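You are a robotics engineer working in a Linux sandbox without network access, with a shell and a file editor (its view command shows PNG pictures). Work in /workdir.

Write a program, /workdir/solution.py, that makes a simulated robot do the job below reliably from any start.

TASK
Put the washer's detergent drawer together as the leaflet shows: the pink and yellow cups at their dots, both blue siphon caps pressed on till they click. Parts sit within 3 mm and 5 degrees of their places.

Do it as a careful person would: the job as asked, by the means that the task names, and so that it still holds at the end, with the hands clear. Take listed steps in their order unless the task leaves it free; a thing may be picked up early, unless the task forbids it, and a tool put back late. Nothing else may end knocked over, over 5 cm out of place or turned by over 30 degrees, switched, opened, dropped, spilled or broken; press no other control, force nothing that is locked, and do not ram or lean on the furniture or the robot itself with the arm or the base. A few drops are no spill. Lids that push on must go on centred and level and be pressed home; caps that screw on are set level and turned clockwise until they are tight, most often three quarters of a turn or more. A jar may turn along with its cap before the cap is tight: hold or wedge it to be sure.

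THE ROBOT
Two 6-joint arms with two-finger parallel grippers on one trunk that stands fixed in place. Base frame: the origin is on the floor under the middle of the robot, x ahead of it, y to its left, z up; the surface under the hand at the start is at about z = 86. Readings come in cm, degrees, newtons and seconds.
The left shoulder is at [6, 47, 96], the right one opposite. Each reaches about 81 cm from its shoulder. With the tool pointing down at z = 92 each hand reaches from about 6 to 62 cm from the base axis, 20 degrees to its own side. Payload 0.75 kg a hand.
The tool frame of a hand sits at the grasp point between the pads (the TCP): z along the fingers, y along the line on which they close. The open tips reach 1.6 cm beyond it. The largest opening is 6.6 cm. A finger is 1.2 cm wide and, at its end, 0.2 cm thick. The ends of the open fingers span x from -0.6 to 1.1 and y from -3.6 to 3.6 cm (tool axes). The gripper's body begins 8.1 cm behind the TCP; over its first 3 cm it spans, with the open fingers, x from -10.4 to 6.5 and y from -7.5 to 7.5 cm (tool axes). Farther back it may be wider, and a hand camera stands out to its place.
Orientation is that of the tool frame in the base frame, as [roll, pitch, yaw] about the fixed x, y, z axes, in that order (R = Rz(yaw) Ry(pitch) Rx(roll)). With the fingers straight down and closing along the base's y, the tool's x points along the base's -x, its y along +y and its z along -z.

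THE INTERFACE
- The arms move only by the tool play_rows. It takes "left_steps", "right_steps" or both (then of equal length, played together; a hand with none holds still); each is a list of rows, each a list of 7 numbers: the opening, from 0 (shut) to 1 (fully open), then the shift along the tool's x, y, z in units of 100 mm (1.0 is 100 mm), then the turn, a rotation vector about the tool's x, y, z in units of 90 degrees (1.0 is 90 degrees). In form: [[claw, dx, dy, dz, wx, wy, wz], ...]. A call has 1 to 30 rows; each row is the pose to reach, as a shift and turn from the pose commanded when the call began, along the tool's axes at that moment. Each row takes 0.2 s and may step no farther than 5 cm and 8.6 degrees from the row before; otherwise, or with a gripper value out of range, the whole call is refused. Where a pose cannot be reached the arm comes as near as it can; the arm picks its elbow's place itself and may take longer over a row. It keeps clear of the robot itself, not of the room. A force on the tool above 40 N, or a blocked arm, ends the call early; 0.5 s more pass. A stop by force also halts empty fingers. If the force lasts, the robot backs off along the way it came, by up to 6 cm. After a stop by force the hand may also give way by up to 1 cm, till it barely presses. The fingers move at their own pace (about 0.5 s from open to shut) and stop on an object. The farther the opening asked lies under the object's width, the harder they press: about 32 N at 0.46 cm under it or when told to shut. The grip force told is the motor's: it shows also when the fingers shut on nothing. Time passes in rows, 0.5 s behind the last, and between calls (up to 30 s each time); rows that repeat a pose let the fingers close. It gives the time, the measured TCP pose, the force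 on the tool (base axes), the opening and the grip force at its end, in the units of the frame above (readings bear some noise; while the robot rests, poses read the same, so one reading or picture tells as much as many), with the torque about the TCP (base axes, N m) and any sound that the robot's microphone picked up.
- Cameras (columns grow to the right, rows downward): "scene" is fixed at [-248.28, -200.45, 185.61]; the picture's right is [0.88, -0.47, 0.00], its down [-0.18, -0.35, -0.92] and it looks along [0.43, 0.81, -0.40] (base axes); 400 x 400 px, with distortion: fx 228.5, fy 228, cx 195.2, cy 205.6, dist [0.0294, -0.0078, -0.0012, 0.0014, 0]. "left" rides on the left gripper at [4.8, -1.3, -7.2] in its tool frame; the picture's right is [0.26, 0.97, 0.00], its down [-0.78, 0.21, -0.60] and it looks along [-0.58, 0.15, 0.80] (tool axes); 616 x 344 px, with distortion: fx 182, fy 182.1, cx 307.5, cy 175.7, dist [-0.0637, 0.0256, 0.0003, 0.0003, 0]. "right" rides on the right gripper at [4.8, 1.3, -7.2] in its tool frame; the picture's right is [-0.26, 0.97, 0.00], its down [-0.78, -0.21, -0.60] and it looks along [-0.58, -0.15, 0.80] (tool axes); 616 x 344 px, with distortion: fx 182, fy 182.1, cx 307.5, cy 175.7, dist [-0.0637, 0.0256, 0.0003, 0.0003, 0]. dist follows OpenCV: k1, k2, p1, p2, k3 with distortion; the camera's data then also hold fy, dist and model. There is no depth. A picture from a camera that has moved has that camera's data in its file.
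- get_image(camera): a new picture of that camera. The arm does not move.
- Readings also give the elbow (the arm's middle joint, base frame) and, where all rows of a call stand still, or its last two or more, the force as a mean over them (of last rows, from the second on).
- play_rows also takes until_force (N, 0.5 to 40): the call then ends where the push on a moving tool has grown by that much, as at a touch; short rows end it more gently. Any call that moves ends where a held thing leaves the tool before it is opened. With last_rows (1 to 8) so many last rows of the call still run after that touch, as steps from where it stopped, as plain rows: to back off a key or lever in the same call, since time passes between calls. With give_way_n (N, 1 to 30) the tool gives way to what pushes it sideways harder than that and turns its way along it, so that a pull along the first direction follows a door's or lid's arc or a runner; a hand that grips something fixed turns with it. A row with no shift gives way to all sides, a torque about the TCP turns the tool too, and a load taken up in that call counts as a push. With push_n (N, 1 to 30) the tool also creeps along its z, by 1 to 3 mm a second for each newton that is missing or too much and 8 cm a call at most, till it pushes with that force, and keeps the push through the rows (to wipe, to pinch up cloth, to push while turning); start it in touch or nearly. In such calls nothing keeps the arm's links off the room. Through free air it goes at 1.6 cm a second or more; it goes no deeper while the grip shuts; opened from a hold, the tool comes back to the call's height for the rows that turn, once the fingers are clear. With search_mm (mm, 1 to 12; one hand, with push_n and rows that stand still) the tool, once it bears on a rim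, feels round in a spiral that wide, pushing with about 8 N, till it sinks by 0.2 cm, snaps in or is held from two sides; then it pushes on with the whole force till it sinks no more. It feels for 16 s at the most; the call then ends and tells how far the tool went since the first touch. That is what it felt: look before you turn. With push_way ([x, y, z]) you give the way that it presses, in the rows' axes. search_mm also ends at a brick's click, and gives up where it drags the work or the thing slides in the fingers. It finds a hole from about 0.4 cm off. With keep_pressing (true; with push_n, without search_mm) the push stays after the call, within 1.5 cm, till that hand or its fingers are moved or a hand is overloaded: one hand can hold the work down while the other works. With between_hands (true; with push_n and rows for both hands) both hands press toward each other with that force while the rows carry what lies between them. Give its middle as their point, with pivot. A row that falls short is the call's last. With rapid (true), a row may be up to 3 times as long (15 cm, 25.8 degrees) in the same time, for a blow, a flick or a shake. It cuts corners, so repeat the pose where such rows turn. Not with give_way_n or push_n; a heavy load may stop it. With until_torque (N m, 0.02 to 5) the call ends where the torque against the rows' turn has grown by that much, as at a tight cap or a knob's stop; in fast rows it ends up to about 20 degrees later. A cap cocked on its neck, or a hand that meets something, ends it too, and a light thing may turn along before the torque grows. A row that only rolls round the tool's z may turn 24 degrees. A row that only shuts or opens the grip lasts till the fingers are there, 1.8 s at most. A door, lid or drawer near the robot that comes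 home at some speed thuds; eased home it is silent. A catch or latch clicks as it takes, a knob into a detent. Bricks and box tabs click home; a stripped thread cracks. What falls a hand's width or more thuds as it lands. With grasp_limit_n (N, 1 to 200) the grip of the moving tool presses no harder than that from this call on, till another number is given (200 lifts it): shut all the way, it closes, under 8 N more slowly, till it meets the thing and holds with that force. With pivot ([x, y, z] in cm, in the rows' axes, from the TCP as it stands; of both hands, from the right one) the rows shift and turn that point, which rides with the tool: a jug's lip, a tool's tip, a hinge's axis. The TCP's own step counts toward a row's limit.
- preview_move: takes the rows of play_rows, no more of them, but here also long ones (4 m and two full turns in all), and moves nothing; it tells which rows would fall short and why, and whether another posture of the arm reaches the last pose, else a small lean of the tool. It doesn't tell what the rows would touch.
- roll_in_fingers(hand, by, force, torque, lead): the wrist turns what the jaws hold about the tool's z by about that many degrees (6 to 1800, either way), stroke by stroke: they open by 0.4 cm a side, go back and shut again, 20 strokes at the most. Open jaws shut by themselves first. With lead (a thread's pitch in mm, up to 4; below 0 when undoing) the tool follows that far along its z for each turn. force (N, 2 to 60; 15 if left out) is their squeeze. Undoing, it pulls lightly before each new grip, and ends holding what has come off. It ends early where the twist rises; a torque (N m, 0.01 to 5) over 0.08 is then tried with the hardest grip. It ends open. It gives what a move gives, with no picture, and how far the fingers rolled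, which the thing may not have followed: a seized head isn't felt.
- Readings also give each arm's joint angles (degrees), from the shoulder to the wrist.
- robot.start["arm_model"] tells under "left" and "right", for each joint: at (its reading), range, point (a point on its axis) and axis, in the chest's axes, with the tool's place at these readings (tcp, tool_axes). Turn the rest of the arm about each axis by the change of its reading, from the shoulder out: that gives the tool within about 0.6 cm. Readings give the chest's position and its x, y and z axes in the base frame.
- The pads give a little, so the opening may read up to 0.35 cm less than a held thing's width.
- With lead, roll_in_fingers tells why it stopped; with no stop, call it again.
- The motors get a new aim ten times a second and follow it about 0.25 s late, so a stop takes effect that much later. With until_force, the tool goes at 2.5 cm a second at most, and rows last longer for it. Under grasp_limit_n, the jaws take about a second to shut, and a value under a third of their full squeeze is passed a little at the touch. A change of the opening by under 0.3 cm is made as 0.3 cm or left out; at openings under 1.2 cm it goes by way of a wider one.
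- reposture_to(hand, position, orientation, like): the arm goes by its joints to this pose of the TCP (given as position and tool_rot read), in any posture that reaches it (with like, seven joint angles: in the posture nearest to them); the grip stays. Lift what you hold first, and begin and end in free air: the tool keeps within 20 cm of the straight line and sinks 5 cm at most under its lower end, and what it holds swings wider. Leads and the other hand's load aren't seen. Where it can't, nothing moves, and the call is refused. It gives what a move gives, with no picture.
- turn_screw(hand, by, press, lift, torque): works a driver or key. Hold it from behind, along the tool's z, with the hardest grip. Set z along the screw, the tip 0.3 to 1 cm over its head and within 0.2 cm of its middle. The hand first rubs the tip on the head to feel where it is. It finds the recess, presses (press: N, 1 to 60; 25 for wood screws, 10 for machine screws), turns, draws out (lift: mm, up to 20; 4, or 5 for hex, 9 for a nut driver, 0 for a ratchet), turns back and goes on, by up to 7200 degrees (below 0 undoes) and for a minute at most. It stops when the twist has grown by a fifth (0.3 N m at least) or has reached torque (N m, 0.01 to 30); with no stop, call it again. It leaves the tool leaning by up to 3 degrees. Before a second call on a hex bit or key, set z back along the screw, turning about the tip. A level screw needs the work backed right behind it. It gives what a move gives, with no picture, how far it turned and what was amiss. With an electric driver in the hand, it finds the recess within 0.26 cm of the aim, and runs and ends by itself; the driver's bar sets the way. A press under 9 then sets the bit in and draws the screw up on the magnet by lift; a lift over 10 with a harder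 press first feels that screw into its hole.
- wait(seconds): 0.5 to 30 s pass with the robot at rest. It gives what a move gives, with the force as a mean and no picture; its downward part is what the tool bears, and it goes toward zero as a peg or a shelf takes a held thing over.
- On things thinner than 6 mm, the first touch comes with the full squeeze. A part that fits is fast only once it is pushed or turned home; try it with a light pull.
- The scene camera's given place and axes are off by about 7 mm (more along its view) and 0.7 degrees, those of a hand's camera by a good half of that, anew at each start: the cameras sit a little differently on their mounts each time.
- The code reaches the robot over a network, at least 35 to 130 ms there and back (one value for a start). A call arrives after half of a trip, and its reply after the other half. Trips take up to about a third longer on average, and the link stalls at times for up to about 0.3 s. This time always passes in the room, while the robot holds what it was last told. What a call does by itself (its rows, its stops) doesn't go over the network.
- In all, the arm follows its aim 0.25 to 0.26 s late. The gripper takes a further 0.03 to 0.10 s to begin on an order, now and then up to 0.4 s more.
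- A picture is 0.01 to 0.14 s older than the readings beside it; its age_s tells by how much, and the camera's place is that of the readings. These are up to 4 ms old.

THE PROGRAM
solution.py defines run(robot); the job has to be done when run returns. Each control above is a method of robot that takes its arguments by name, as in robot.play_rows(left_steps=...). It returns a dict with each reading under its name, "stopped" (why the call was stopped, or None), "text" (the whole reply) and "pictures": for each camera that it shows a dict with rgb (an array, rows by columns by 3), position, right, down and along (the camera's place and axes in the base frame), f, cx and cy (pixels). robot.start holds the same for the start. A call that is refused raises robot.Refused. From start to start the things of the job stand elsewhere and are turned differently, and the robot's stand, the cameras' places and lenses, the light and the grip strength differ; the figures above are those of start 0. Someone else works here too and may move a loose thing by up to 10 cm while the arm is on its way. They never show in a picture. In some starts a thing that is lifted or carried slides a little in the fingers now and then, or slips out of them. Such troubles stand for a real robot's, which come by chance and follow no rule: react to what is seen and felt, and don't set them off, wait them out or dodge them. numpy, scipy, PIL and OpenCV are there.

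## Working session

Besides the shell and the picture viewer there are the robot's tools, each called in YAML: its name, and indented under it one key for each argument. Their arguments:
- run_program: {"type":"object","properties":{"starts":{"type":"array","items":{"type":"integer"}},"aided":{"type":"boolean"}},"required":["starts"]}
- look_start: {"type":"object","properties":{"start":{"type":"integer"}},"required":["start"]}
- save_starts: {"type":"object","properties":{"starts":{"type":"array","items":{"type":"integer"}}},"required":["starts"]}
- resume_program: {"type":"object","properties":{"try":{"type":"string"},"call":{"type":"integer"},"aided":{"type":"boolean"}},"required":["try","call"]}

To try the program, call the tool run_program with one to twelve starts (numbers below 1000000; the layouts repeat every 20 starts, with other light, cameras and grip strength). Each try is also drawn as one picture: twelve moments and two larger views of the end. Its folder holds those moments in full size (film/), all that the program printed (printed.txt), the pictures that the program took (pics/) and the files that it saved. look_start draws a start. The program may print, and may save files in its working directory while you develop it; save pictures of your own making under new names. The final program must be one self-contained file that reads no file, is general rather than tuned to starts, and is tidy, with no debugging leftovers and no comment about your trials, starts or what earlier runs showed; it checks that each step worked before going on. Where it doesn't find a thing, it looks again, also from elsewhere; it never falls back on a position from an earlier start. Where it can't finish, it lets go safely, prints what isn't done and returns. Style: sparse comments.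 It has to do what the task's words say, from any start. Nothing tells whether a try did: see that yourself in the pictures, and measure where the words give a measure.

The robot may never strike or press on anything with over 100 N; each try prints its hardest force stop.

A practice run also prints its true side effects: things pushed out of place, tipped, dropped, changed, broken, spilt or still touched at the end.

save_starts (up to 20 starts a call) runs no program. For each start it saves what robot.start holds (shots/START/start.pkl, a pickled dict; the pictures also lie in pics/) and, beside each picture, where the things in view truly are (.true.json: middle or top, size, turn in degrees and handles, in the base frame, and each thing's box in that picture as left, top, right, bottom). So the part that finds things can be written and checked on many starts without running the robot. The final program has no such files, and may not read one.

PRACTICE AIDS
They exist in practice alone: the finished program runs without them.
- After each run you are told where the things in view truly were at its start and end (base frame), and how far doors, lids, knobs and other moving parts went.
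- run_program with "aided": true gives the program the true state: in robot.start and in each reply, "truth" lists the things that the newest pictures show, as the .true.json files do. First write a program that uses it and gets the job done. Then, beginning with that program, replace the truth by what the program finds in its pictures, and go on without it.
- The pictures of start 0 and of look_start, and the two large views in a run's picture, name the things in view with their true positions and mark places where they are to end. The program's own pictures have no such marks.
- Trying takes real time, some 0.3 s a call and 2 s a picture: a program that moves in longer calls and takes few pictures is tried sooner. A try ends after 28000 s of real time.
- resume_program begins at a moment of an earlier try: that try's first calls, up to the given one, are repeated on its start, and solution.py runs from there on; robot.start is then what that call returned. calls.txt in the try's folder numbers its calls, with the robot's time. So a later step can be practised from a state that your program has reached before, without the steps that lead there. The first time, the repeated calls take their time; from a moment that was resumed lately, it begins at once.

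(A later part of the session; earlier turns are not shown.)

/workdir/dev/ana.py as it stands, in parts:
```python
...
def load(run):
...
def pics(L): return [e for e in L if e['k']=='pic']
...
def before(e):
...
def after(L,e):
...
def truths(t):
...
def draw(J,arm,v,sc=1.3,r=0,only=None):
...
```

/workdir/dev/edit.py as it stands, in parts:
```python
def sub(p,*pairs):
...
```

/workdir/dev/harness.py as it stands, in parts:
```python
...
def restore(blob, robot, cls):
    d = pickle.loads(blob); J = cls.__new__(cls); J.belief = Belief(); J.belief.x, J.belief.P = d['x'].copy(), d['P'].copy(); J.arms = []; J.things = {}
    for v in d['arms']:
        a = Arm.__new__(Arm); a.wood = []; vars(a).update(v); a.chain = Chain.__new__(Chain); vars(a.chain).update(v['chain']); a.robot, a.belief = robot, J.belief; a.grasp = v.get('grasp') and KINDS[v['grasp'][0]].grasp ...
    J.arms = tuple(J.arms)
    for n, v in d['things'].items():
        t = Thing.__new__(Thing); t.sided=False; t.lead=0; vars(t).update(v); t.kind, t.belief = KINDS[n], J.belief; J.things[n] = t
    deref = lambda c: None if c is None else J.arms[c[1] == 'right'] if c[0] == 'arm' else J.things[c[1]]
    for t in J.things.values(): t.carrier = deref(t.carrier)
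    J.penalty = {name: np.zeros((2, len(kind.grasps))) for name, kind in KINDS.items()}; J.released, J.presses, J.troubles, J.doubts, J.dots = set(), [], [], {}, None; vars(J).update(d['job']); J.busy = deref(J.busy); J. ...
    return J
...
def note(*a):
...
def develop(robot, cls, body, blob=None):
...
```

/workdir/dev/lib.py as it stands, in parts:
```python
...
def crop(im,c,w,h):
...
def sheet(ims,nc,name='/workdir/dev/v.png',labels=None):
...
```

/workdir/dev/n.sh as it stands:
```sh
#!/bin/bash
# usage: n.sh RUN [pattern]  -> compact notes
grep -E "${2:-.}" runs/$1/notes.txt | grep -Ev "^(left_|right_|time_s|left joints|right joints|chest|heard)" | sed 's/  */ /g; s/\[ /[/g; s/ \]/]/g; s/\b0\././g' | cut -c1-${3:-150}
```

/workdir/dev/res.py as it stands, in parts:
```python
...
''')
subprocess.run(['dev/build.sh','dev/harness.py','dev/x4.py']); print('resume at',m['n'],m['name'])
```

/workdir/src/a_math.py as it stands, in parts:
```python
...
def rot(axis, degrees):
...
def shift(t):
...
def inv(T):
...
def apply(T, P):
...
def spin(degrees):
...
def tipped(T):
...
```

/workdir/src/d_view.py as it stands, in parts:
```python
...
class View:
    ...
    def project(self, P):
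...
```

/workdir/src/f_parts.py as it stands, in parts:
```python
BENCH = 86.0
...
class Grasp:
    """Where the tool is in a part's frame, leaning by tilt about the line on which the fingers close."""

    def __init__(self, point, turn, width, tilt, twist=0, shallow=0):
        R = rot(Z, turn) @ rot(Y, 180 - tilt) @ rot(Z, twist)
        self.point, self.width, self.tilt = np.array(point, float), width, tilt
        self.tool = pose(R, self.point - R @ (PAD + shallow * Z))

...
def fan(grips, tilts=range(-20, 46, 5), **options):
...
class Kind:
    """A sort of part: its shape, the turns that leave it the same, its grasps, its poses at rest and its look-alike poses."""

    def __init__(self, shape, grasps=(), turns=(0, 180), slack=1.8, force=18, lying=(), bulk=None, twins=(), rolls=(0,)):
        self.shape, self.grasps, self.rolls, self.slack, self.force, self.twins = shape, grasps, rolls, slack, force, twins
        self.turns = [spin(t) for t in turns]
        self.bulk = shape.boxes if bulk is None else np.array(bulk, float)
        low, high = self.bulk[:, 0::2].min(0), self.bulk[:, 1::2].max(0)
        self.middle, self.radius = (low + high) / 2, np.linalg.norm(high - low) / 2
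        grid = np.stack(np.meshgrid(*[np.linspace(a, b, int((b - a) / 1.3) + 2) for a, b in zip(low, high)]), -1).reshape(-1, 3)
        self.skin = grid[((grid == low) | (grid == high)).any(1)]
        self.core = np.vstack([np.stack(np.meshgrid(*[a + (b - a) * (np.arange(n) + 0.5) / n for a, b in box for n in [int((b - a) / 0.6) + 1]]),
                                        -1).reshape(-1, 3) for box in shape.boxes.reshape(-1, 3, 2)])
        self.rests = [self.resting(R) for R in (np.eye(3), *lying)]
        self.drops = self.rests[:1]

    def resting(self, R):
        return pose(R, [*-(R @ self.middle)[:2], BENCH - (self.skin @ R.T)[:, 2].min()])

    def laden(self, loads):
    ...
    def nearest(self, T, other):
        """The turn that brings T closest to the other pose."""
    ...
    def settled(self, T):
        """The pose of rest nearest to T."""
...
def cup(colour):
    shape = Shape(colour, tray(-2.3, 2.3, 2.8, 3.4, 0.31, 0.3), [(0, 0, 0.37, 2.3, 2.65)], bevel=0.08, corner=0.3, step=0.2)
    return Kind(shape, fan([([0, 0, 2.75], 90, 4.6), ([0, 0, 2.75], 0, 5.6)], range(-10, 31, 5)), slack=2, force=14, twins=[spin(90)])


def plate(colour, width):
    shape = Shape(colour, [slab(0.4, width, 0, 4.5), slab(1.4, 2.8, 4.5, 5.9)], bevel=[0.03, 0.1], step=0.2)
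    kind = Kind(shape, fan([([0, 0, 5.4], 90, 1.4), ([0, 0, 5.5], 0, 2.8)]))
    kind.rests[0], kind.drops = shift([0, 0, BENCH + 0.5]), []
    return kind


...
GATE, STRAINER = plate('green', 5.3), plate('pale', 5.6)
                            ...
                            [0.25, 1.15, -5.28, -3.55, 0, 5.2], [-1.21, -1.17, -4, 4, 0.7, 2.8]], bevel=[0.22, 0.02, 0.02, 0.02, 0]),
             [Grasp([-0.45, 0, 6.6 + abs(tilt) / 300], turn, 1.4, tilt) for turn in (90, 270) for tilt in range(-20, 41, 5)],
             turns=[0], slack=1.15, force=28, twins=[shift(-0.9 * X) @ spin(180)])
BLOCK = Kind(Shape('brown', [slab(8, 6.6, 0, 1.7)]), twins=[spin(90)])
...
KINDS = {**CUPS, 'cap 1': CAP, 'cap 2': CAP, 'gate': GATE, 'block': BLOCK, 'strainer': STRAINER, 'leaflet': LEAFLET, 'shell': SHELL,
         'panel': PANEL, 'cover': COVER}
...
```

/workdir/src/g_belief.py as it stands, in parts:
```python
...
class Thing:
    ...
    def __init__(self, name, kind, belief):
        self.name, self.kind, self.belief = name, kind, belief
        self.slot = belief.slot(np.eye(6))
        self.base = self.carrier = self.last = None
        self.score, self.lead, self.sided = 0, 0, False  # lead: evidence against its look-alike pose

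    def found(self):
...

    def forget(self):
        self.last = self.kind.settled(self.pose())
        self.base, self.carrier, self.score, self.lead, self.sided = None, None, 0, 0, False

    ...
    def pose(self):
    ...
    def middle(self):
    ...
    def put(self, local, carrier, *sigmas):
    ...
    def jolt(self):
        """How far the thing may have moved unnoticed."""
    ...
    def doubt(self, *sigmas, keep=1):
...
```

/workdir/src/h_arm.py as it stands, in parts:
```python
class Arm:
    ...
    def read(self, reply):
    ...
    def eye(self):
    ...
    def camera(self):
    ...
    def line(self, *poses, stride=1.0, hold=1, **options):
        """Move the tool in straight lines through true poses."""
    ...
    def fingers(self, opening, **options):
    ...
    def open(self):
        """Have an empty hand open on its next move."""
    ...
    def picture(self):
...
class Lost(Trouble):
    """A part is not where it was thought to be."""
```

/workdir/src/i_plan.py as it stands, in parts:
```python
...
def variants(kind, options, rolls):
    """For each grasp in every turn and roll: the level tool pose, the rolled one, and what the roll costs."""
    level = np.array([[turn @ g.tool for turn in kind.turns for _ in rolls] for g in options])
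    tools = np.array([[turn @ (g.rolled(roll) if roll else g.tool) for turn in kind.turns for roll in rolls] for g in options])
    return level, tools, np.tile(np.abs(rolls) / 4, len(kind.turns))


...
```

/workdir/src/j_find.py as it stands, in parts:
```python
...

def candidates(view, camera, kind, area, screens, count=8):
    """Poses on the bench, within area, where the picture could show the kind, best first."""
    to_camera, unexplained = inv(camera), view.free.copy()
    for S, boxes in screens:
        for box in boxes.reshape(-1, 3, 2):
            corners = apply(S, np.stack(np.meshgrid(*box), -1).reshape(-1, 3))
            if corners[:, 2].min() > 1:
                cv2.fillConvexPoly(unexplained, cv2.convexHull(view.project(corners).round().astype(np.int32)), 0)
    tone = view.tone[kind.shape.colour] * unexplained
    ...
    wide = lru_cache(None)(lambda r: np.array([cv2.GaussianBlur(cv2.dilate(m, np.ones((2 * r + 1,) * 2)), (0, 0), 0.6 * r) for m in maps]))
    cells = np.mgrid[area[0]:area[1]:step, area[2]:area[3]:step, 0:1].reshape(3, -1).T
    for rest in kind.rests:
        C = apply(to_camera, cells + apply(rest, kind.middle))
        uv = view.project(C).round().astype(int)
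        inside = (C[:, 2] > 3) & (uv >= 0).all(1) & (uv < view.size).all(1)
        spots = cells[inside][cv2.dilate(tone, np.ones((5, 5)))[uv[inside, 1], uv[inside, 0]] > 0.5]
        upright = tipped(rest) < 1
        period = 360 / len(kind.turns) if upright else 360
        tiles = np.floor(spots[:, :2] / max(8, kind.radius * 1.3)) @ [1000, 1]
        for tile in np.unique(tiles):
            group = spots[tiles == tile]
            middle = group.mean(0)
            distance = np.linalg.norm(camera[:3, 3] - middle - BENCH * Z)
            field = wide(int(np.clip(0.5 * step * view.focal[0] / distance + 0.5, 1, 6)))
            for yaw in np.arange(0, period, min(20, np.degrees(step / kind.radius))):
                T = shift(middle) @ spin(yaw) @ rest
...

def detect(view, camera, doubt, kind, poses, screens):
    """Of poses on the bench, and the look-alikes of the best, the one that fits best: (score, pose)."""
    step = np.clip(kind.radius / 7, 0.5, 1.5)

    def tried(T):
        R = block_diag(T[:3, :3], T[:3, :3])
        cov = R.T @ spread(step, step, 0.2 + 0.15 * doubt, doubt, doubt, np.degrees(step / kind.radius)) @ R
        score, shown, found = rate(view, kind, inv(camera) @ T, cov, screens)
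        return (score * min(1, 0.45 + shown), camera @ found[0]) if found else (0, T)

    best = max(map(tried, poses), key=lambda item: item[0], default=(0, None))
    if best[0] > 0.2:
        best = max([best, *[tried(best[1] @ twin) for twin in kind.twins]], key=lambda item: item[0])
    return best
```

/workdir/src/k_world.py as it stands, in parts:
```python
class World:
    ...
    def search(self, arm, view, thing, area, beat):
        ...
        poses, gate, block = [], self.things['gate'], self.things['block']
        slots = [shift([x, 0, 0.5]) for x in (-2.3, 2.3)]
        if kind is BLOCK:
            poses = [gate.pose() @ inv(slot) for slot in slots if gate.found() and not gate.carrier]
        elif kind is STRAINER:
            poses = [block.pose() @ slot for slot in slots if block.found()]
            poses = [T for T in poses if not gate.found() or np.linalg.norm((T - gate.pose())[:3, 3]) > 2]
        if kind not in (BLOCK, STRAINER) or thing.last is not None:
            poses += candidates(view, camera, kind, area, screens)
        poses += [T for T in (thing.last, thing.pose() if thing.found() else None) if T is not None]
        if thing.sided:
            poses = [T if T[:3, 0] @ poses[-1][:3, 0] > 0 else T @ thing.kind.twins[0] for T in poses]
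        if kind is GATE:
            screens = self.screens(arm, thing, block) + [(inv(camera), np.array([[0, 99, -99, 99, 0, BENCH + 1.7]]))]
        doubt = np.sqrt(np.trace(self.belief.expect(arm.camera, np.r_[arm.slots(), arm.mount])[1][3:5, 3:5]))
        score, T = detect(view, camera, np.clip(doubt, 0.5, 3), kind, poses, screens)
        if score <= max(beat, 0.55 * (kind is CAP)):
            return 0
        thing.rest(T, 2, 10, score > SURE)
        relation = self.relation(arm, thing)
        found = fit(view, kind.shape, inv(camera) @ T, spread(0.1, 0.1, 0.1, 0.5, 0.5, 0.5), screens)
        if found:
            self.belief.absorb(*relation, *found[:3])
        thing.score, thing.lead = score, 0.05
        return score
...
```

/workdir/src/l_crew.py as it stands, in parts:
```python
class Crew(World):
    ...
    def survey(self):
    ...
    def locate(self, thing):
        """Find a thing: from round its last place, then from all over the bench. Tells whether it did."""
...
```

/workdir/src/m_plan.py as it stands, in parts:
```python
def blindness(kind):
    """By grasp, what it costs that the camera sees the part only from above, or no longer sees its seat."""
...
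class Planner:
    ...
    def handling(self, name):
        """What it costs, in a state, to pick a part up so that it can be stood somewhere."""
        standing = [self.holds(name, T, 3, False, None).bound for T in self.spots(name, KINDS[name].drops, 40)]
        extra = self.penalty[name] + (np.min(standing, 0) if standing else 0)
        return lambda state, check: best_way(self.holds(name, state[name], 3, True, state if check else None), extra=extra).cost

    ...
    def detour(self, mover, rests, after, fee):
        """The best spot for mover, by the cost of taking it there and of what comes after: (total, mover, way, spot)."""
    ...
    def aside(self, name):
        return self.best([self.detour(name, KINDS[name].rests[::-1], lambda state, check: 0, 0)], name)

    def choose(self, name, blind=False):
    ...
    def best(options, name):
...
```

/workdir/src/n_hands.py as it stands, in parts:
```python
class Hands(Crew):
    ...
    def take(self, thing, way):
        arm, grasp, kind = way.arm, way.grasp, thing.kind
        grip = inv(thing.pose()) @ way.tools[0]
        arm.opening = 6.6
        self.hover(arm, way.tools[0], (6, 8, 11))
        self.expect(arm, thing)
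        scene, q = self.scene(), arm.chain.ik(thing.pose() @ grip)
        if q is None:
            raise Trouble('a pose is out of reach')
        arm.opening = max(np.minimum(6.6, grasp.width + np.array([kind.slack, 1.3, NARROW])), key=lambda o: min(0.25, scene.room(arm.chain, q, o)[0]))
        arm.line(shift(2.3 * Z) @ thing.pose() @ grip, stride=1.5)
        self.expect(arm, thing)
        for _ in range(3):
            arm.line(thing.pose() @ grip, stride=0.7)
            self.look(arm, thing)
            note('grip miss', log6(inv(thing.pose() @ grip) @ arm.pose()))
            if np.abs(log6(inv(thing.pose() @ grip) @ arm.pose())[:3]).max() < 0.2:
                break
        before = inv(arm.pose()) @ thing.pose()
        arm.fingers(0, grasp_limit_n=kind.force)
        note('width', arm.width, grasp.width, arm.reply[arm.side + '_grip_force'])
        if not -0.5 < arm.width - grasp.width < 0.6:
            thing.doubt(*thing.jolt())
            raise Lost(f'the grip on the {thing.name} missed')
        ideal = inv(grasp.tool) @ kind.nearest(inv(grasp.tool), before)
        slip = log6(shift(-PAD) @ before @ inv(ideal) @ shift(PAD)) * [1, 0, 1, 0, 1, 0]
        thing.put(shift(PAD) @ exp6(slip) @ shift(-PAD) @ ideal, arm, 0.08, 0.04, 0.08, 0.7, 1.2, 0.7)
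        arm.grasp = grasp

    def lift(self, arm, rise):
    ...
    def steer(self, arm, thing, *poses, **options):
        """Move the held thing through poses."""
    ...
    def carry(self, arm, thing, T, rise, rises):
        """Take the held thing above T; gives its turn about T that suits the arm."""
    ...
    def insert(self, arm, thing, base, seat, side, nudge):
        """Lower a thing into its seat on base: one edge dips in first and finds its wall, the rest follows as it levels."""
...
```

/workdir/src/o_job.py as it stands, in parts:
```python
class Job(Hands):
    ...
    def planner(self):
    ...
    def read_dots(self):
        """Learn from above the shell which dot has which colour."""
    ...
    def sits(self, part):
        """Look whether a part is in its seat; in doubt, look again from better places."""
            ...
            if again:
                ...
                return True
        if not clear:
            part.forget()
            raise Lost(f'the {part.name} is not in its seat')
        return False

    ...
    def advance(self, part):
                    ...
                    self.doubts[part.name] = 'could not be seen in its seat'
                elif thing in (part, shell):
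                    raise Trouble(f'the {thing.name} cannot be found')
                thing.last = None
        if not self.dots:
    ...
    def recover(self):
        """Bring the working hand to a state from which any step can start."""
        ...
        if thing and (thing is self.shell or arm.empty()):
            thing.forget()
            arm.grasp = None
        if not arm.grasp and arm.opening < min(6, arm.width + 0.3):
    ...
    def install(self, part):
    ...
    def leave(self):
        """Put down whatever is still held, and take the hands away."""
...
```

View /workdir/dev/v.png

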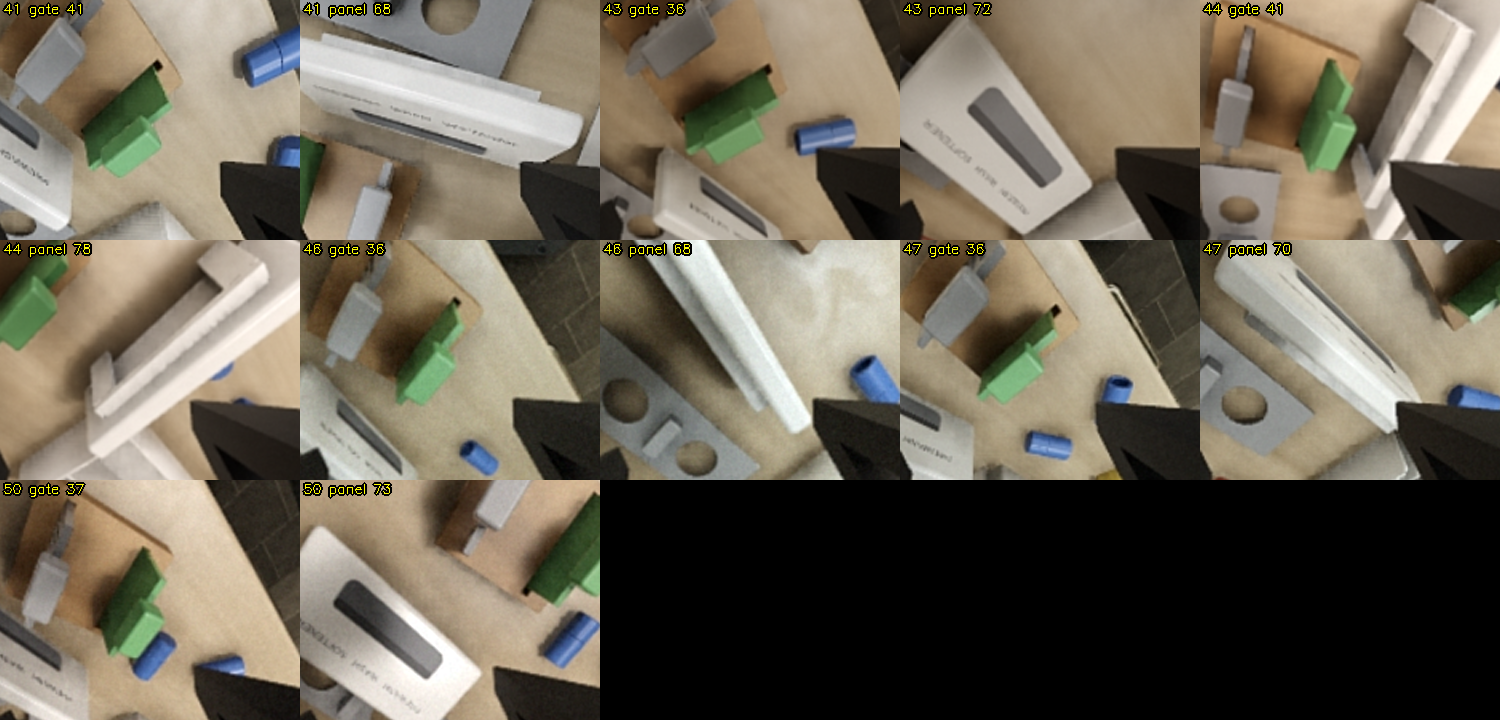

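```bash
cd /workdir; grep -n "rests\|drops\|settled\|\.rest(\|\.last\|tipped" src/*.py | grep -v "^src/m_plan\|^src/f_parts" | cut -c1-190; sed -n 1,47p src/g_belief.py; grep -n -A3 "def tipped\|def heading\|def spread" src/a_math.py
```

```text
src/a_math.py:77:def tipped(T):
src/g_belief.py:48:        self.base = self.carrier = self.last = None
src/g_belief.py:55:        self.last = self.kind.settled(self.pose())
src/g_belief.py:75:        self.put(self.kind.settled(T), None, far, far, *((0.03, 0.15, 0.15) if firm else (0.6, 2, 2)), turned)
src/j_find.py:45:    for rest in kind.rests:
src/j_find.py:50:        upright = tipped(rest) < 1
src/k_world.py:58:                thing.rest(arm.camera() @ moved[0], 1, 4)
src/k_world.py:79:        if kind not in (BLOCK, STRAINER) or thing.last is not None:
src/k_world.py:81:        poses += [T for T in (thing.last, thing.pose() if thing.found() else None) if T is not None]
src/k_world.py:90:        thing.rest(T, 2, 10, score > SURE)
src/l_crew.py:113:            for distance, way in ((22, None), (18, [0.3, 0.5, -1]), (18, [0.3, -0.5, -1])) * (thing.last is not None):
src/l_crew.py:114:                arm = self.inspect(apply(thing.last, thing.kind.middle), distance, way)
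src/n_hands.py:76:        thing.rest(T, 0.3, 10 if thing.kind is CAP else 3)
src/n_hands.py:86:        shell.rest(T, 0.3, 2)
src/n_hands.py:168:        note('press', arm.side, cost, tipped(tool @ pose(rot(X, 180))))
src/o_job.py:32:            shell.rest(twin, 0.5, 2)
src/o_job.py:52:                        cap.rest(cap.pose() @ shift(3.7 * Z) @ pose(rot(Y, 180)), 0.2, 2)
src/o_job.py:82:        lying = part.kind is CAP and not part.carrier and tipped(part.pose()) > 45
src/o_job.py:117:            if thing.base is None and (thing.last is not None or thing in (part, shell)) and not self.locate(thing):
src/o_job.py:123:                thing.last = None


class Belief:
    """One Kalman filter over the arms' errors and the poses of all things."""
    NOISE = spread(0.02, 0.02, 0.02, 0.15, 0.15, 0.15)

    def __init__(self):
        self.x, self.P = np.zeros(0), np.zeros((0, 0))

    def slot(self, cov):
        self.x, self.P = np.r_[self.x, np.zeros(len(cov))], block_diag(self.P, cov)
        return np.arange(len(self.x) - len(cov), len(self.x))

    def fade(self, slot, keep, cov):
        self.x[slot] *= keep
        self.P[slot] *= keep
        self.P[:, slot] *= keep
        self.P[np.ix_(slot, slot)] += cov

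    def slope(self, model, slots):
        T, J = model(), np.zeros((6, len(self.x)))
        for k in np.unique(slots):
            self.x[k] += 1e-3
            J[:, k] = log6(inv(T) @ model()) / 1e-3
            self.x[k] -= 1e-3
        return T, J

    def expect(self, model, slots):
        T, J = self.slope(model, slots)
        return T, J @ self.P @ J.T + self.NOISE

    def absorb(self, model, slots, T, H, pull):
        before = self.x.copy()
        for _ in range(2):
            now, J = self.slope(model, slots)
            gain = self.P @ J.T @ np.linalg.inv(np.eye(6) + H @ (J @ self.P @ J.T + self.NOISE))
            self.x = before + gain @ (pull - H @ (log6(inv(T) @ now) - J @ (self.x - before)))
        self.P = self.P - gain @ H @ J @ self.P
        self.P = (self.P + self.P.T) / 2


class Thing:
    """A part whose pose is held relative to its carrier: the bench (None), a hand or another thing."""

    def __init__(self, name, kind, belief):
        self.name, self.kind, self.belief = name, kind, belief
        self.slot = belief.slot(np.eye(6))
56:def heading(T):
57-    return np.degrees(np.arctan2(T[1, 0], T[0, 0]))
58-
59-
--
69:def spread(*sigmas):
70-    return np.diag(np.square(sigmas))
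71-
72-
--
77:def tipped(T):
78-    return angle(T[:3, 2], Z)
79-
80-
```

```bash
cd /workdir; export OMP_NUM_THREADS=1; cat > /tmp/e2.py <<'E'
import sys; sys.path.insert(0,'dev')
from edit import sub
sub('src/f_parts.py',
'''    def __init__(self, point, turn, width, tilt, twist=0, shallow=0):
''','''    def __init__(self, point, turn, width, tilt, twist=0, shallow=0, fee=0):
''',
'''        self.point, self.width, self.tilt = np.array(point, float), width, tilt
''','''        self.point, self.width, self.tilt, self.fee = np.array(point, float), width, tilt, fee
''',
'''lying=(), bulk=None''','''lying=(), toppled=(), bulk=None''',
'''        self.rests = [self.resting(R) for R in (np.eye(3), *lying)]
        self.drops = self.rests[:1]
''','''        self.rests = [self.resting(R) for R in (np.eye(3), *lying, *toppled)]
        self.usual, self.drops = 1 + len(lying), self.rests[:1]
''',
'''        return pose(R, [*-(R @ self.middle)[:2], BENCH - (self.skin @ R.T)[:, 2].min()])
''','''        lowest = (self.bulk.reshape(-1, 3, 2) * R[2][:, None]).min(2).sum(1).min()
        return pose(R, [*-(R @ self.middle)[:2], BENCH - lowest])
''',
'''    return Kind(shape, fan([([0, 0, 2.75], 90, 4.6), ([0, 0, 2.75], 0, 5.6)], range(-10, 31, 5)), slack=2, force=14, twins=[spin(90)])
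''','''    rim, waist = [[([0, 0, z], 90, 4.6), ([0, 0, z], 0, 5.6)] for z in (2.75, 1.7)]
    return Kind(shape, fan(rim, range(-10, 31, 5)) + fan(waist, (-135, -90, -50, 50, 90, 135, 180), fee=3), slack=2, force=14,
                toppled=[rot(X, 90), rot(Y, 90), rot(X, 180)], twins=[spin(90)])
''',
'''    kind = Kind(shape, fan([([0, 0, 5.4], 90, 1.4), ([0, 0, 5.5], 0, 2.8)]))
''','''    kind = Kind(shape, fan([([0, 0, 5.4], 90, 1.4), ([0, 0, 5.5], 0, 2.8)]) +
                fan([([0, 0, 5.4], 0, 2.8)], (-85, -45, -35, 40, 45, 65, 85), shallow=0.35, fee=2), toppled=[rot(Y, 83.7)])
''',
'''for turn in (90, 270) for tilt in range(-20, 41, 5)],
             turns=[0], slack=1.15, force=28, twins''','''for turn in (90, 270) for tilt in range(-20, 41, 5)] +
             [Grasp([0.8, y, 4.2], 0, 1.73, tilt, twist, 0.2, 3) for y in (-4.415, 4.415) for tilt in (-48, -70, -90) for twist in (0, 180)],
             turns=[0], slack=1.15, force=28, toppled=[rot(Y, -90), rot(Y, 90)], twins''')
sub('src/i_plan.py','''    return level, tools, np.tile(np.abs(rolls) / 4, len(kind.turns))
''','''    return level, tools, np.tile(np.abs(rolls) / 4, len(kind.turns)) + [[g.fee] for g in options]
''')
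sub('src/g_belief.py','''        self.score, self.lead, self.sided = 0, 0, False  # lead''','''        self.score, self.lead, self.sided, self.fallen = 0, 0, False, False  # lead''',
'''    def forget(self):
        self.last = self.kind.settled(self.pose())
''','''    def forget(self, fallen=False):
        self.last, self.fallen = self.kind.settled(self.pose()), self.fallen or fallen and len(self.kind.rests) > self.kind.usual
''',
'''        self.put(self.kind.settled(T), None, far, far, *((0.03, 0.15, 0.15) if firm else (0.6, 2, 2)), turned)
''','''        level = self.kind.settled(T)
        if self.fallen and (tipped(T @ inv(level @ self.kind.nearest(level, T))) > 4 or apply(T, self.kind.middle)[2] > apply(level, self.kind.middle)[2] + 0.7):
            self.put(T, None, far, far, 0.6, 6, 6, turned)
        else:
            self.put(level, None, far, far, *((0.03, 0.15, 0.15) if firm and not self.fallen else (0.6, 2, 2)), turned)
''')
sub('src/j_find.py','def candidates(view, camera, kind, area, screens, count=8):','def candidates(view, camera, kind, rests, area, screens, count=8):',
'    for rest in kind.rests:','    for rest in rests:',
'        period = 360 / len(kind.turns) if upright else 360','        period = 360 / len(kind.turns) if upright else 360',
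'def detect(view, camera, doubt, kind, poses, screens):','def detect(view, camera, doubt, kind, poses, screens):')
sub('src/k_world.py','''            poses += candidates(view, camera, kind, area, screens)
''','''            poses += candidates(view, camera, kind, kind.rests[:kind.usual], area, screens)
        if thing.fallen:
            x, y, _ = apply(thing.last, kind.middle)
            poses += candidates(view, camera, kind, kind.rests[kind.usual:], (x - 11, x + 11, y - 11, y + 11), screens)
''','''        if kind is GATE:
''','''        if kind is GATE and not thing.fallen:
''','''        score, T = detect(view, camera, np.clip(doubt, 0.5, 3), kind, poses, screens)
''','''        score, T = detect(view, camera, 6 if thing.fallen else np.clip(doubt, 0.5, 3), kind, poses, screens)
''')
sub('src/m_plan.py','''        extra = self.penalty[name] + (np.min(standing, 0) if standing else 0)
''','''        extra = self.penalty[name] + (np.min(standing, 0) if standing else blindness(KINDS[name]))
''','''        return self.best([self.detour(name, KINDS[name].rests[::-1], lambda state, check: 0, 0)], name)
''','''        kind = KINDS[name]
        return self.best([self.detour(name, rests, lambda state, check: 0, fee) for rests, fee in ((kind.drops, 0), (kind.rests[1:], 9))], name)
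''')
sub('src/n_hands.py','''            thing.doubt(*thing.jolt())
            raise Lost(f'the grip''','''            thing.forget(fallen=True)
            raise Lost(f'the grip''','''        arm.grasp = grasp
''','''        arm.grasp, thing.fallen = grasp, False
''')
sub('src/o_job.py','''            part.forget()
            raise Lost(f'the {part.name} is not in its seat')''','''            part.forget(fallen=True)
            raise Lost(f'the {part.name} is not in its seat')''','''            thing.forget()
            arm.grasp = None''','''            thing.forget(fallen=True)
            arm.grasp = None''')
sub('dev/harness.py','t.sided=False;','t.sided=t.fallen=False;')
E
python /tmp/e2.py; grep -n "upright\|period" src/j_find.py; sed -n 1,55p src/b_kin.py | grep -n -A12 "def strain"
```

```text
50:        upright = tipped(rest) < 1
51:        period = 360 / len(kind.turns) if upright else 360
58:            for yaw in np.arange(0, period, min(20, np.degrees(step / kind.radius))):
48:    def strain(self, q):
49-        """How awkward postures are; infinite where the arm cannot work in them."""
50-        bend, twist, pitch, roll = q[..., 2] - self.crook, np.abs(q[..., 3]), q[..., 4], np.abs(q[..., 5])
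51-        fits = ((q > self.limits[:, 0] + 4) & (q < self.limits[:, 1] - 4)).all(-1) & (bend > 20) & (bend < 150) & (pitch > 12) & (twist < 100)
52-        excess = np.maximum([(55 - bend) / 20, twist / 70, (roll - 110) / 40, (35 - pitch) / 15], 0)
53-        return np.where(fits, np.square(excess).sum(0), np.inf)
```

```bash
cd /workdir; export OMP_NUM_THREADS=1; cat > /tmp/e3.py <<'E'
import sys; sys.path.insert(0,'dev')
from edit import sub
sub('src/f_parts.py','(-135, -90, -50, 50, 90, 135, 180)','(-135, -90, -48, 48, 90, 135, 180)','Grasp([0.8, y, 4.2], 0, 1.73, tilt, twist, 0.2, 3)','Grasp([1.05, y, 3.6], 0, 1.73, tilt, twist, 0.15, 3)')
sub('src/g_belief.py','''    def forget(self, fallen=False):
        self.last, self.fallen = self.kind.settled(self.pose()), self.fallen or fallen and len(self.kind.rests) > self.kind.usual
''','''    def upset(self):
        """From now on, reckon with its having fallen over."""
        self.fallen = len(self.kind.rests) > self.kind.usual

    def forget(self):
        self.last = self.kind.settled(self.pose())
''')
sub('src/n_hands.py','''            thing.forget(fallen=True)
''','''            thing.doubt(*thing.jolt())
            thing.upset()
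''')
sub('src/o_job.py','''            part.forget(fallen=True)
''','''            part.upset()
            part.forget()
''','''            thing.forget(fallen=True)
''','''            thing.upset()
            thing.forget()
''','''                elif thing in (part, shell):
''','''                elif thing in (part, shell):
                    thing.upset()
''')
sub('src/k_world.py','        if thing.fallen:\n','        if thing.fallen and thing.last is not None:\n')
E
python /tmp/e3.py; cat > dev/x5.py <<'E'
class Dropper(Job):
    def topple(self, name, R):
        thing = self.things[name]
        if not thing.found(): self.locate(thing)
        _, mover, way, spot = self.planner().detour(name, [shift(0.3 * Z) @ thing.kind.resting(R)], lambda s, c: 0, 0)
        arm = way.arm
        try:
            self.take(thing, way); self.lift(arm, 3)
            T = spot @ self.carry(arm, thing, spot, 3, (3, 5))
            self.steer(arm, thing, T); arm.fingers(6.6); arm.line(shift(5 * Z) @ arm.pose()); arm.fingers(0)
            thing.put(shift(-5 * Z) @ thing.pose(), None, 1, 1, 1, 1, 1, 1); thing.upset(); thing.forget(); arm.grasp = None
            note('DROPPED', name)
        except Trouble as t:
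            note('TROUBLE', t)
        self.recover()

    def drops(self):
        self.survey(); self.read_dots()
        for name, R in (('pink', rot(Y, 55)), ('gate', rot(Y, 20)), ('strainer', rot(Y, 20)), ('panel', rot(Y, -22))):
            self.topple(name, R)
            self.troubles = [''] * 15
            self.install(self.things[name])
        self.leave(); print(self.done, self.doubts)

def run(robot):
    develop(robot, Dropper, Dropper.drops)
E
dev/build.sh dev/harness.py dev/x5.py
```

```text
(no output)
```

run_program:
  starts: [41,46,50]
  aided: true

```text
start 41: the program ran to its end; ended at 493 s after 251 calls; force stops 0; side effects: none; picture: runs/022_start41/film.png
truly, at the start (base frame, cm): detergent drawer shell middle [42.5, 22.5, 88.6], turned -95.0 degrees; softener cup middle [40.3, 40.2, 87.7], turned -72.0 degrees; bleach cup middle [28.8, 28.1, 87.7], turned -85.0 degrees; liquid gate middle [32.0, 2.3, 89.4], turned -91.0 degrees; strainer plate middle [31.9, -2.3, 89.4], turned -91.0 degrees; cup cover middle [45.2, 0.8, 87.2], turned -95.0 degrees; front panel middle [38.3, -3.4, 89.5], turned 0.0 degrees; siphon cap middle [26.4, 14.9, 86.9], turned -122.0 degrees; siphon cap middle [24.1, 7.1, 86.9], turned -16.0 degrees; drying block middle [32.0, 0.0, 86.8], turned -91.0 degrees; detergent drawer leaflet middle [39.1, -34.0, 99.3], turned -91.0 degrees; battery tester middle [57.0, 9.0, 87.9], turned -90.0 degrees; bath thermometer middle [55.0, 40.6, 86.8], turned -90.0 degrees; brush head middle [68.8, 30.0, 107.5], turned to -0.0 degrees (shut 0.0, open 360.0); denture middle [58.8, 22.2, 86.7], turned -75.0 degrees; wet hairbrush middle [56.0, -20.1, 87.6], turned -84.0 degrees
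truly, at the end (base frame, cm): detergent drawer shell middle [42.0, 22.8, 88.6], turned -96.0 degrees; bleach cup middle [28.8, 28.1, 87.7], turned -85.0 degrees; strainer plate middle [43.9, 13.4, 89.3], turned 85.0 degrees; cup cover middle [45.2, 0.8, 87.2], turned -95.0 degrees; front panel middle [38.3, -3.4, 89.5], turned 0.0 degrees; siphon cap middle [24.1, 7.1, 86.9], turned -16.0 degrees; battery tester middle [57.0, 9.0, 87.9], turned -90.0 degrees; drying block middle [31.9, -0.2, 86.8], turned -91.0 degrees; rechargeable battery middle [68.4, 13.1, 88.8], turned -67.0 degrees; rechargeable battery middle [68.5, 10.0, 88.8], turned -101.0 degrees; top middle right bench drawer middle [44.0, 18.4, 71.1], slid to -0.0 (shut 0.0, open 36.8); detergent drawer leaflet middle [39.1, -34.0, 99.3], turned -91.0 degrees; rechargeable battery middle [68.5, 6.8, 88.8], turned -113.0 degrees; battery caddy middle [70.0, 10.0, 87.1], turned -90.0 degrees; denture bath middle [70.0, 21.8, 88.5], turned -90.0 degrees; rechargeable battery middle [71.5, 13.2, 88.8], turned -84.0 degrees
truly, parts that move: brush head turns from 0 (shut) to 360 (open) degrees: -0 at the start, -0 to -0 on the way, -0 at the end; thermometer button slides from 0 (shut) to 4 (open) mm: -0 at the start, -0 to -0 on the way, -0 at the end; top middle right bench drawer slides from 0 (shut) to 368 (open) mm: 0 at the start, 0 to 0 on the way, -0 at the end; toothbrush button slides from 0 (shut) to 4 (open) mm: -0 at the start, -0 to -0 on the way, -0 at the end; top middle left bench drawer slides from 0 (shut) to 368 (open) mm: 0 at the start, 0 to 0 on the way, 0 at the end; humidifier dial turns from 0 (shut) to 90 (open) degrees: 0 at the start, 0 to 0 on the way, 0 at the end; top right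 bench drawer slides from 0 (shut) to 368 (open) mm: 0 at the start, 0 to 0 on the way, 0 at the end
ame, [shift(0.3 * Z) @ thing.kind.resting(R)], lambda s, c: 0, 0)
    ^^^^^^^^^^^^^^^^^^^
ValueError: not enough values to unpack (expected 4, got 1)

start 46: the program ran to its end; ended at 472 s after 241 calls; force stops 0; side effects: none; picture: runs/022_start46/film.png
truly, at the start (base frame, cm): detergent drawer shell middle [47.1, 7.8, 88.6], turned -86.0 degrees; softener cup middle [45.7, 24.7, 87.7], turned -101.0 degrees; bleach cup middle [35.8, 6.5, 87.7], turned 9.0 degrees; liquid gate middle [34.0, -18.1, 89.4], turned -79.0 degrees; strainer plate middle [34.9, -22.6, 89.4], turned -79.0 degrees; cup cover middle [51.0, -14.7, 87.2], turned -89.0 degrees; front panel middle [42.9, -15.9, 89.5], turned -11.0 degrees; siphon cap middle [37.6, -6.6, 86.9], turned 92.0 degrees; siphon cap middle [31.9, -3.9, 86.9], turned 62.0 degrees; drying block middle [34.5, -20.3, 86.8], turned -79.0 degrees; bath thermometer middle [60.0, 25.6, 86.8], turned -90.0 degrees; denture middle [63.8, 7.2, 86.7], turned -75.0 degrees; top middle right bench drawer middle [49.0, 3.4, 71.1], slid to 0.0 (shut 0.0, open 36.8); battery tester middle [62.0, -6.0, 87.9], turned -90.0 degrees; detergent drawer leaflet middle [42.7, -49.0, 99.3], turned -90.0 degrees
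truly, at the end (base frame, cm): detergent drawer shell middle [46.8, 7.7, 88.6], turned -87.0 degrees; bleach cup middle [35.9, 6.4, 87.7], turned 9.0 degrees; strainer plate middle [50.2, -1.4, 89.4], turned 93.0 degrees; cup cover middle [51.0, -14.7, 87.2], turned -89.0 degrees; front panel middle [42.9, -15.9, 89.5], turned -11.0 degrees; siphon cap middle [37.6, -6.6, 86.9], turned 92.0 degrees; siphon cap middle [31.9, -3.9, 86.9], turned 62.0 degrees; battery tester middle [62.0, -6.0, 87.9], turned -90.0 degrees; denture middle [63.8, 7.2, 86.7], turned -75.0 degrees; rechargeable battery middle [73.4, -1.9, 88.8], turned -67.0 degrees; rechargeable battery middle [73.5, -5.0, 88.8], turned -101.0 degrees; rechargeable battery middle [73.5, -8.2, 88.8], turned -113.0 degrees; top middle right bench drawer middle [49.0, 3.4, 71.1], slid to 0.0 (shut 0.0, open 36.8); drying block middle [34.5, -20.4, 86.8], turned -79.0 degrees; battery caddy middle [75.0, -5.0, 87.1], turned -90.0 degrees; denture bath middle [75.0, 6.8, 88.5], turned -90.0 degrees
truly, parts that move: top middle right bench drawer slides from 0 (shut) to 368 (open) mm: 0 at the start, 0 to 0 on the way, 0 at the end; thermometer button slides from 0 (shut) to 4 (open) mm: -0 at the start, -0 to -0 on the way, -0 at the end; toothbrush button slides from 0 (shut) to 4 (open) mm: -0 at the start, -0 to -0 on the way, -0 at the end; brush head turns from 0 (shut) to 360 (open) degrees: -0 at the start, -0 to -0 on the way, -0 at the end; top middle left bench drawer slides from 0 (shut) to 368 (open) mm: 0 at the start, 0 to 0 on the way, 0 at the end; top right bench drawer slides from 0 (shut) to 368 (open) mm: 0 at the start, 0 to 0 on the way, 0 at the end
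ame, [shift(0.3 * Z) @ thing.kind.resting(R)], lambda s, c: 0, 0)
    ^^^^^^^^^^^^^^^^^^^
ValueError: not enough values to unpack (expected 4, got 1)

start 50: the program ran to its end; ended at 806 s after 327 calls; force stops 0; side effects: none; picture: runs/022_start50/film.png
truly, at the start (base frame, cm): detergent drawer shell middle [43.7, 13.0, 88.6], turned -89.0 degrees; softener cup middle [32.7, 25.6, 87.7], turned -83.0 degrees; bleach cup middle [30.5, 14.9, 87.7], turned -61.0 degrees; liquid gate middle [30.4, -9.1, 89.4], turned -74.0 degrees; strainer plate middle [31.7, -13.5, 89.4], turned -74.0 degrees; cup cover middle [46.0, -11.0, 87.2], turned -87.0 degrees; front panel middle [38.2, -12.6, 89.5], turned -1.0 degrees; siphon cap middle [29.3, 2.2, 86.9], turned -30.0 degrees; siphon cap middle [32.3, -3.1, 86.9], turned -162.0 degrees; drying block middle [31.1, -11.3, 86.8], turned -74.0 degrees; bath thermometer middle [55.0, 30.6, 86.8], turned -90.0 degrees; denture middle [58.8, 12.2, 86.7], turned -75.0 degrees; battery tester middle [57.0, -1.0, 87.9], turned -90.0 degrees; brush head middle [68.8, 20.0, 107.5], turned to -0.0 degrees (shut 0.0, open 360.0); detergent drawer leaflet middle [36.8, -43.6, 99.3], turned -87.0 degrees; top middle right bench drawer middle [44.0, 8.4, 71.1], slid to 0.0 (shut 0.0, open 36.8)
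truly, at the end (base frame, cm): detergent drawer shell middle [42.9, 12.7, 88.6], turned -89.0 degrees; softener cup middle [33.2, 26.4, 87.7], turned -32.0 degrees; bleach cup middle [30.5, 14.9, 87.7], turned -61.0 degrees; strainer plate middle [45.9, 3.5, 89.4], turned 91.0 degrees; cup cover middle [46.0, -11.0, 87.2], turned -87.0 degrees; front panel middle [38.2, -12.6, 89.5], turned -1.0 degrees; siphon cap middle [29.5, 1.1, 86.9], turned 149.0 degrees; siphon cap middle [32.3, -3.1, 86.9], turned -162.0 degrees; battery tester middle [57.0, -1.0, 87.9], turned -90.0 degrees; denture middle [58.8, 12.2, 86.7], turned -75.0 degrees; drying block middle [31.1, -11.4, 86.8], turned -74.0 degrees; rechargeable battery middle [68.4, 3.1, 88.8], turned -67.0 degrees; rechargeable battery middle [68.5, -0.1, 88.8], turned -101.0 degrees; rechargeable battery middle [68.5, -3.3, 88.8], turned -113.0 degrees; detergent drawer leaflet middle [36.8, -43.6, 99.3], turned -87.0 degrees; battery caddy middle [70.0, 0.0, 87.1], turned -90.0 degrees
truly, parts that move: brush head turns from 0 (shut) to 360 (open) degrees: -0 at the start, -0 to -0 on the way, -0 at the end; top middle right bench drawer slides from 0 (shut) to 368 (open) mm: 0 at the start, 0 to 0 on the way, 0 at the end; thermometer button slides from 0 (shut) to 4 (open) mm: -0 at the start, -0 to -0 on the way, -0 at the end; toothbrush button slides from 0 (shut) to 4 (open) mm: -0 at the start, -0 to -0 on the way, -0 at the end; top middle left bench drawer slides from 0 (shut) to 368 (open) mm: 0 at the start, 0 to 0 on the way, 0 at the end; top right bench drawer slides from 0 (shut) to 368 (open) mm: 0 at the start, 0 to 0 on the way, 0 at the end
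ame, [shift(0.3 * Z) @ thing.kind.resting(R)], lambda s, c: 0, 0)
    ^^^^^^^^^^^^^^^^^^^
ValueError: not enough values to unpack (expected 4, got 1)
```

```bash
cd /workdir; for s in 41 46 50; do echo == $s; dev/n.sh 022_start$s "DROPPED|PLAN|SITS|TROUBLE|LOCATE|width|GO .*\[0 0 0" 95 | sed 's/\[[^]]*\] \[[^]]*\] F.*//' | tr '\n' ';' | cut -c1-2300; echo; done
```

```text
== 41
[34] width 5.50 5.60 11.80;[40] DROPPED pink;[44] LOCATE pink 0 .85;[44] PLAN pink pink 10.11 left -135 4.60 [33.28 45.98];[53] width 4.54 4.60 12.20;[63] PLAN pink pink 10.87 left 48 4.60 [34.03 46.78];[75] width 4.54 4.60 13.10;[85] TROUBLE the pink is not where it was;[89] LOCATE pink 0 .43;[91] LOCATE pink 1 .43;[93] LOCATE pink 2 .43;[93] PLAN pink pink .46 left 0 4.60 None;[101] width 4.54 4.60 12.70;[116] GO pink [0 0 0] miss ;[120] SITS pink .39 [.04 -.01 .1 1.03 -.11 .15] .37;[127] width 2.71 2.80 16.60;[133] DROPPED gate;[137] LOCATE gate 0 .59;[137] PLAN gate cap 1 .00 left -90 1.90 [27.45 16.74];[139] TROUBLE the cap 1 is not where it was;[142] LOCATE cap 1 0 .00;[144] LOCATE cap 1 1 .00;[146] LOCATE cap 1 2 .00;[148] LOCATE cap 1 3 .58;[148] PLAN gate gate 11.29 left 45 2.80 None;[160] width 2.71 2.80 17.10;[180] GO gate [0 0 0] miss ;[184] SITS gate .50 [.14 -. .01 .89 -1.94 1.15] .48;[192] width 2.71 2.80 17.00;[198] DROPPED strainer;[201] LOCATE strainer 0 .77;[201] PLAN strainer strainer 5.55 left 65 2.80 [28.02 17.56];[211] width 2.71 2.80 17.30;[221] PLAN strainer strainer 10.67 left 45 2.80 None;[230] width 2.71 2.80 16.50;[247] GO strainer [0 0 0] miss ;[251] SITS strainer .44 [.03 -.17 -.07 -.86 1.51 -.57] .42;

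== 46
[29] width 5.47 5.60 14.10;[36] DROPPED pink;[40] LOCATE pink 0 .87;[40] PLAN pink pink 10.29 left -135 5.60 [35.92 21.5];[48] width 5.47 5.60 14.10;[58] PLAN pink pink 10.40 left 48 5.60 [34.93 22.54];[70] width 5.47 5.60 13.50;[80] PLAN pink pink .69 left 10 4.60 None;[87] width 4.52 4.60 12.10;[102] GO pink [0 0 0] miss ;[106] SITS pink .33 [.04 .1 .07 .49 .05 .22] .34;[110] SITS pink .41 [.09 -.41 .01 -1.9 -.48 .] .26;[114] SITS pink .36 [.13 -.2 .11 1.52 -2.34 .41] .28;[122] width 2.72 2.80 17.30;[128] DROPPED gate;[132] LOCATE gate 0 .68;[132] PLAN gate gate 4.29 left 85 2.80 [32.56 18.23];[139] width 2.72 2.80 16.70;[149] PLAN gate gate 10.86 left 45 2.80 None;[156] width 2.72 2.80 16.30;[174] GO gate [0 0 0] miss ;[178] SITS gate .38 [.17 .03 .01 .37 -1.91 .6] .34;[186] width 2.72 2.80 16.60;[193] DROPPED strainer;[197] LOCATE strainer 0 .68;[197] PLAN strainer strainer 4.05 left 85 2.80 [32.14 18.5];[204] width 2.72 2.80 16.00;[214] PLAN strainer strainer 11.12 left 45 2.80 None;[221] width 2.72 2.80 15.60;[237] GO strainer [0 0 0] miss ;[241] SITS strainer .43 [.17 .09 -. 1.47 -.47 .73] .45;

== 50
[33] width 5.50 5.60 11.30;[39] DROPPED pink;[43] LOCATE pink 0 .80;[43] PLAN pink pink 12.92 left 48 4.60 [33.07 25.99];[55] width 5.50 4.60 12.10;[55] TROUBLE the grip on the pink missed;[57] PLAN pink pink 14.53 left 48 4.60 [32.27 24.61];[66] width 5.50 4.60 12.00;[66] TROUBLE the grip on the pink missed;[68] PLAN pink pink 15.83 left 48 4.60 [32.66 24.67];[79] width 5.50 4.60 12.20;[79] TROUBLE the grip on the pink missed;[81] PLAN pink pink 17.44 left 48 4.60 [31.78 26.81];[90] width 5.50 4.60 12.50;[90] TROUBLE the grip on the pink missed;[92] PLAN pink pink 19.07 left 48 4.60 [32.41 27.34];[101] width 5.50 4.60 12.10;[101] TROUBLE the grip on the pink missed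;[103] PLAN pink pink 20.79 left 48 4.60 [32.53 26.7];[112] width 5.50 4.60 11.80;[112] TROUBLE the grip on the pink missed;[123] width 2.73 2.80 15.90;[129] DROPPED gate;[133] LOCATE gate 0 .61;[133] PLAN gate shell .00 left 0 .30 [41.27 11.37];[137] TROUBLE the shell is not where it was;[139] LOCATE shell 0 .00;[142] LOCATE shell 1 .00;[144] LOCATE shell 2 .00;[146] LOCATE shell 3 .00;[148] LOCATE shell 4 .00;[150] LOCATE shell 5 .48;[150] PLAN gate shell .79 left 20 .30 [40.66 11.45];[157] width .26 .30 29.90;[161] PLAN gate shell .78 left 20 .30 [42.7 11.11];[168] width .26 .30 29.70;[172] PLAN gate shell .75 left 20 .30 [41.65 10.77];[179] width .26 .30 32.60;[183] PLAN gate shell .76 left 20 .30 [42.45 13.13];[190] width .26 .30 33.40;[194] PLAN gate shell .79 left 20 .30 [40.89 10.78];[201] width .26 .30 29.90;[205] PLAN gate shell .77 left 20 .30 [42.81 12.15];[216] width .26 .30 32.90;[222] LOCATE gate 0 .59;[222] PLAN gate cap 1 .00 left 90 1.90 [27.15 20.08];[224] TROUBLE the cap 1 is not where it was;[227] LOCATE cap 1 0 .92;[227] PLAN gate gate 4.07 left 85 2.80 [25.68 32.19];[234] width 2.73 2.80 15.50;[244] PLAN gate gate 10.76 left 45 2.80 None;[251] width 2.73 2.80 15.40;[273] GO gate [0 0 0] miss ;[277] SITS gate .39 [.11 .07 -.03 .4 -1.29 .67] .38;[285] width 2.73 2.80 15.80;[291] DROPPED strainer;[294] LOCATE strainer 0 .63;[294] PLAN strainer strainer 3.89 left 30 2.80 None;[303] width 2.73 2.80 16.10;[323] GO strainer [0 0 0] miss ;[327] SITS strainer .45 [.27 .26 .25 1.32 -3.24 .54] .41;
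```

```bash
cd /workdir; export OMP_NUM_THREADS=1; cat > dev/r3.py <<'E'
exec(open('dev/ana.py').read())
ims=[];lab=[]
for a in sys.argv[1:]:
    run,n,name=a.split(':'); L=load(run); e=next(x for x in pics(L) if x['n']==int(n))
    J,arm=after(L,e); A=before(e)[1]; v=A.picture(); arm.q=A.q; arm.reading=A.reading; t=J.things[name]
    T=t.pose(); o=[o for k,S,o in truths(e['truth']) if k is t.kind]
    print(a,t.middle().round(2),'tip',round(tipped(T),1),'slope',T[2,1].round(2),[(x['centre'],x.get('tilt')) for x in o])
    uv=v.project(apply(inv(arm.camera()),t.middle())); ims.append(crop(draw(J,arm,v,3,only=[name]),uv*3,380,300)); lab.append(a)
sheet(ims,4,labels=lab)
E
python dev/r3.py 022_start50:43:pink 022_start50:133:gate 022_start50:222:gate 022_start50:294:strainer 022_start41:137:gate 022_start41:201:strainer 022_start46:132:gate 022_start46:197:strainer
```

```text
022_start50:43:pink [31.98 25.25 91.12] tip 92.5 slope 1.0 [([31.6, 25.0, 87.7], 0)]
022_start50:133:gate [27.23  6.54 86.21] tip 82.2 slope 0.01 [([27.5, 6.2, 86.5], 83)]
022_start50:222:gate [27.13  6.25 86.58] tip 84.8 slope 0.01 [([27.5, 6.2, 86.5], 83)]
022_start50:294:strainer [ 29.55 -16.79  87.88] tip 60.5 slope 0.01 [([29.8, -16.8, 87.5], 60)]
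022_start41:137:gate [26.83 10.68 86.75] tip 84.5 slope -0.0 [([27.8, 10.9, 86.5], 83)]
022_start41:201:strainer [27.11 -8.01 86.81] tip 83.3 slope -0.01 [([28.0, -7.8, 86.5], 83)]
022_start46:132:gate [32.52 13.63 86.67] tip 84.2 slope 0.01 [([32.6, 13.4, 86.5], 83)]
022_start46:197:strainer [32.19 13.99 86.76] tip 85.0 slope 0.01 [([32.3, 13.7, 86.5], 83)]
```

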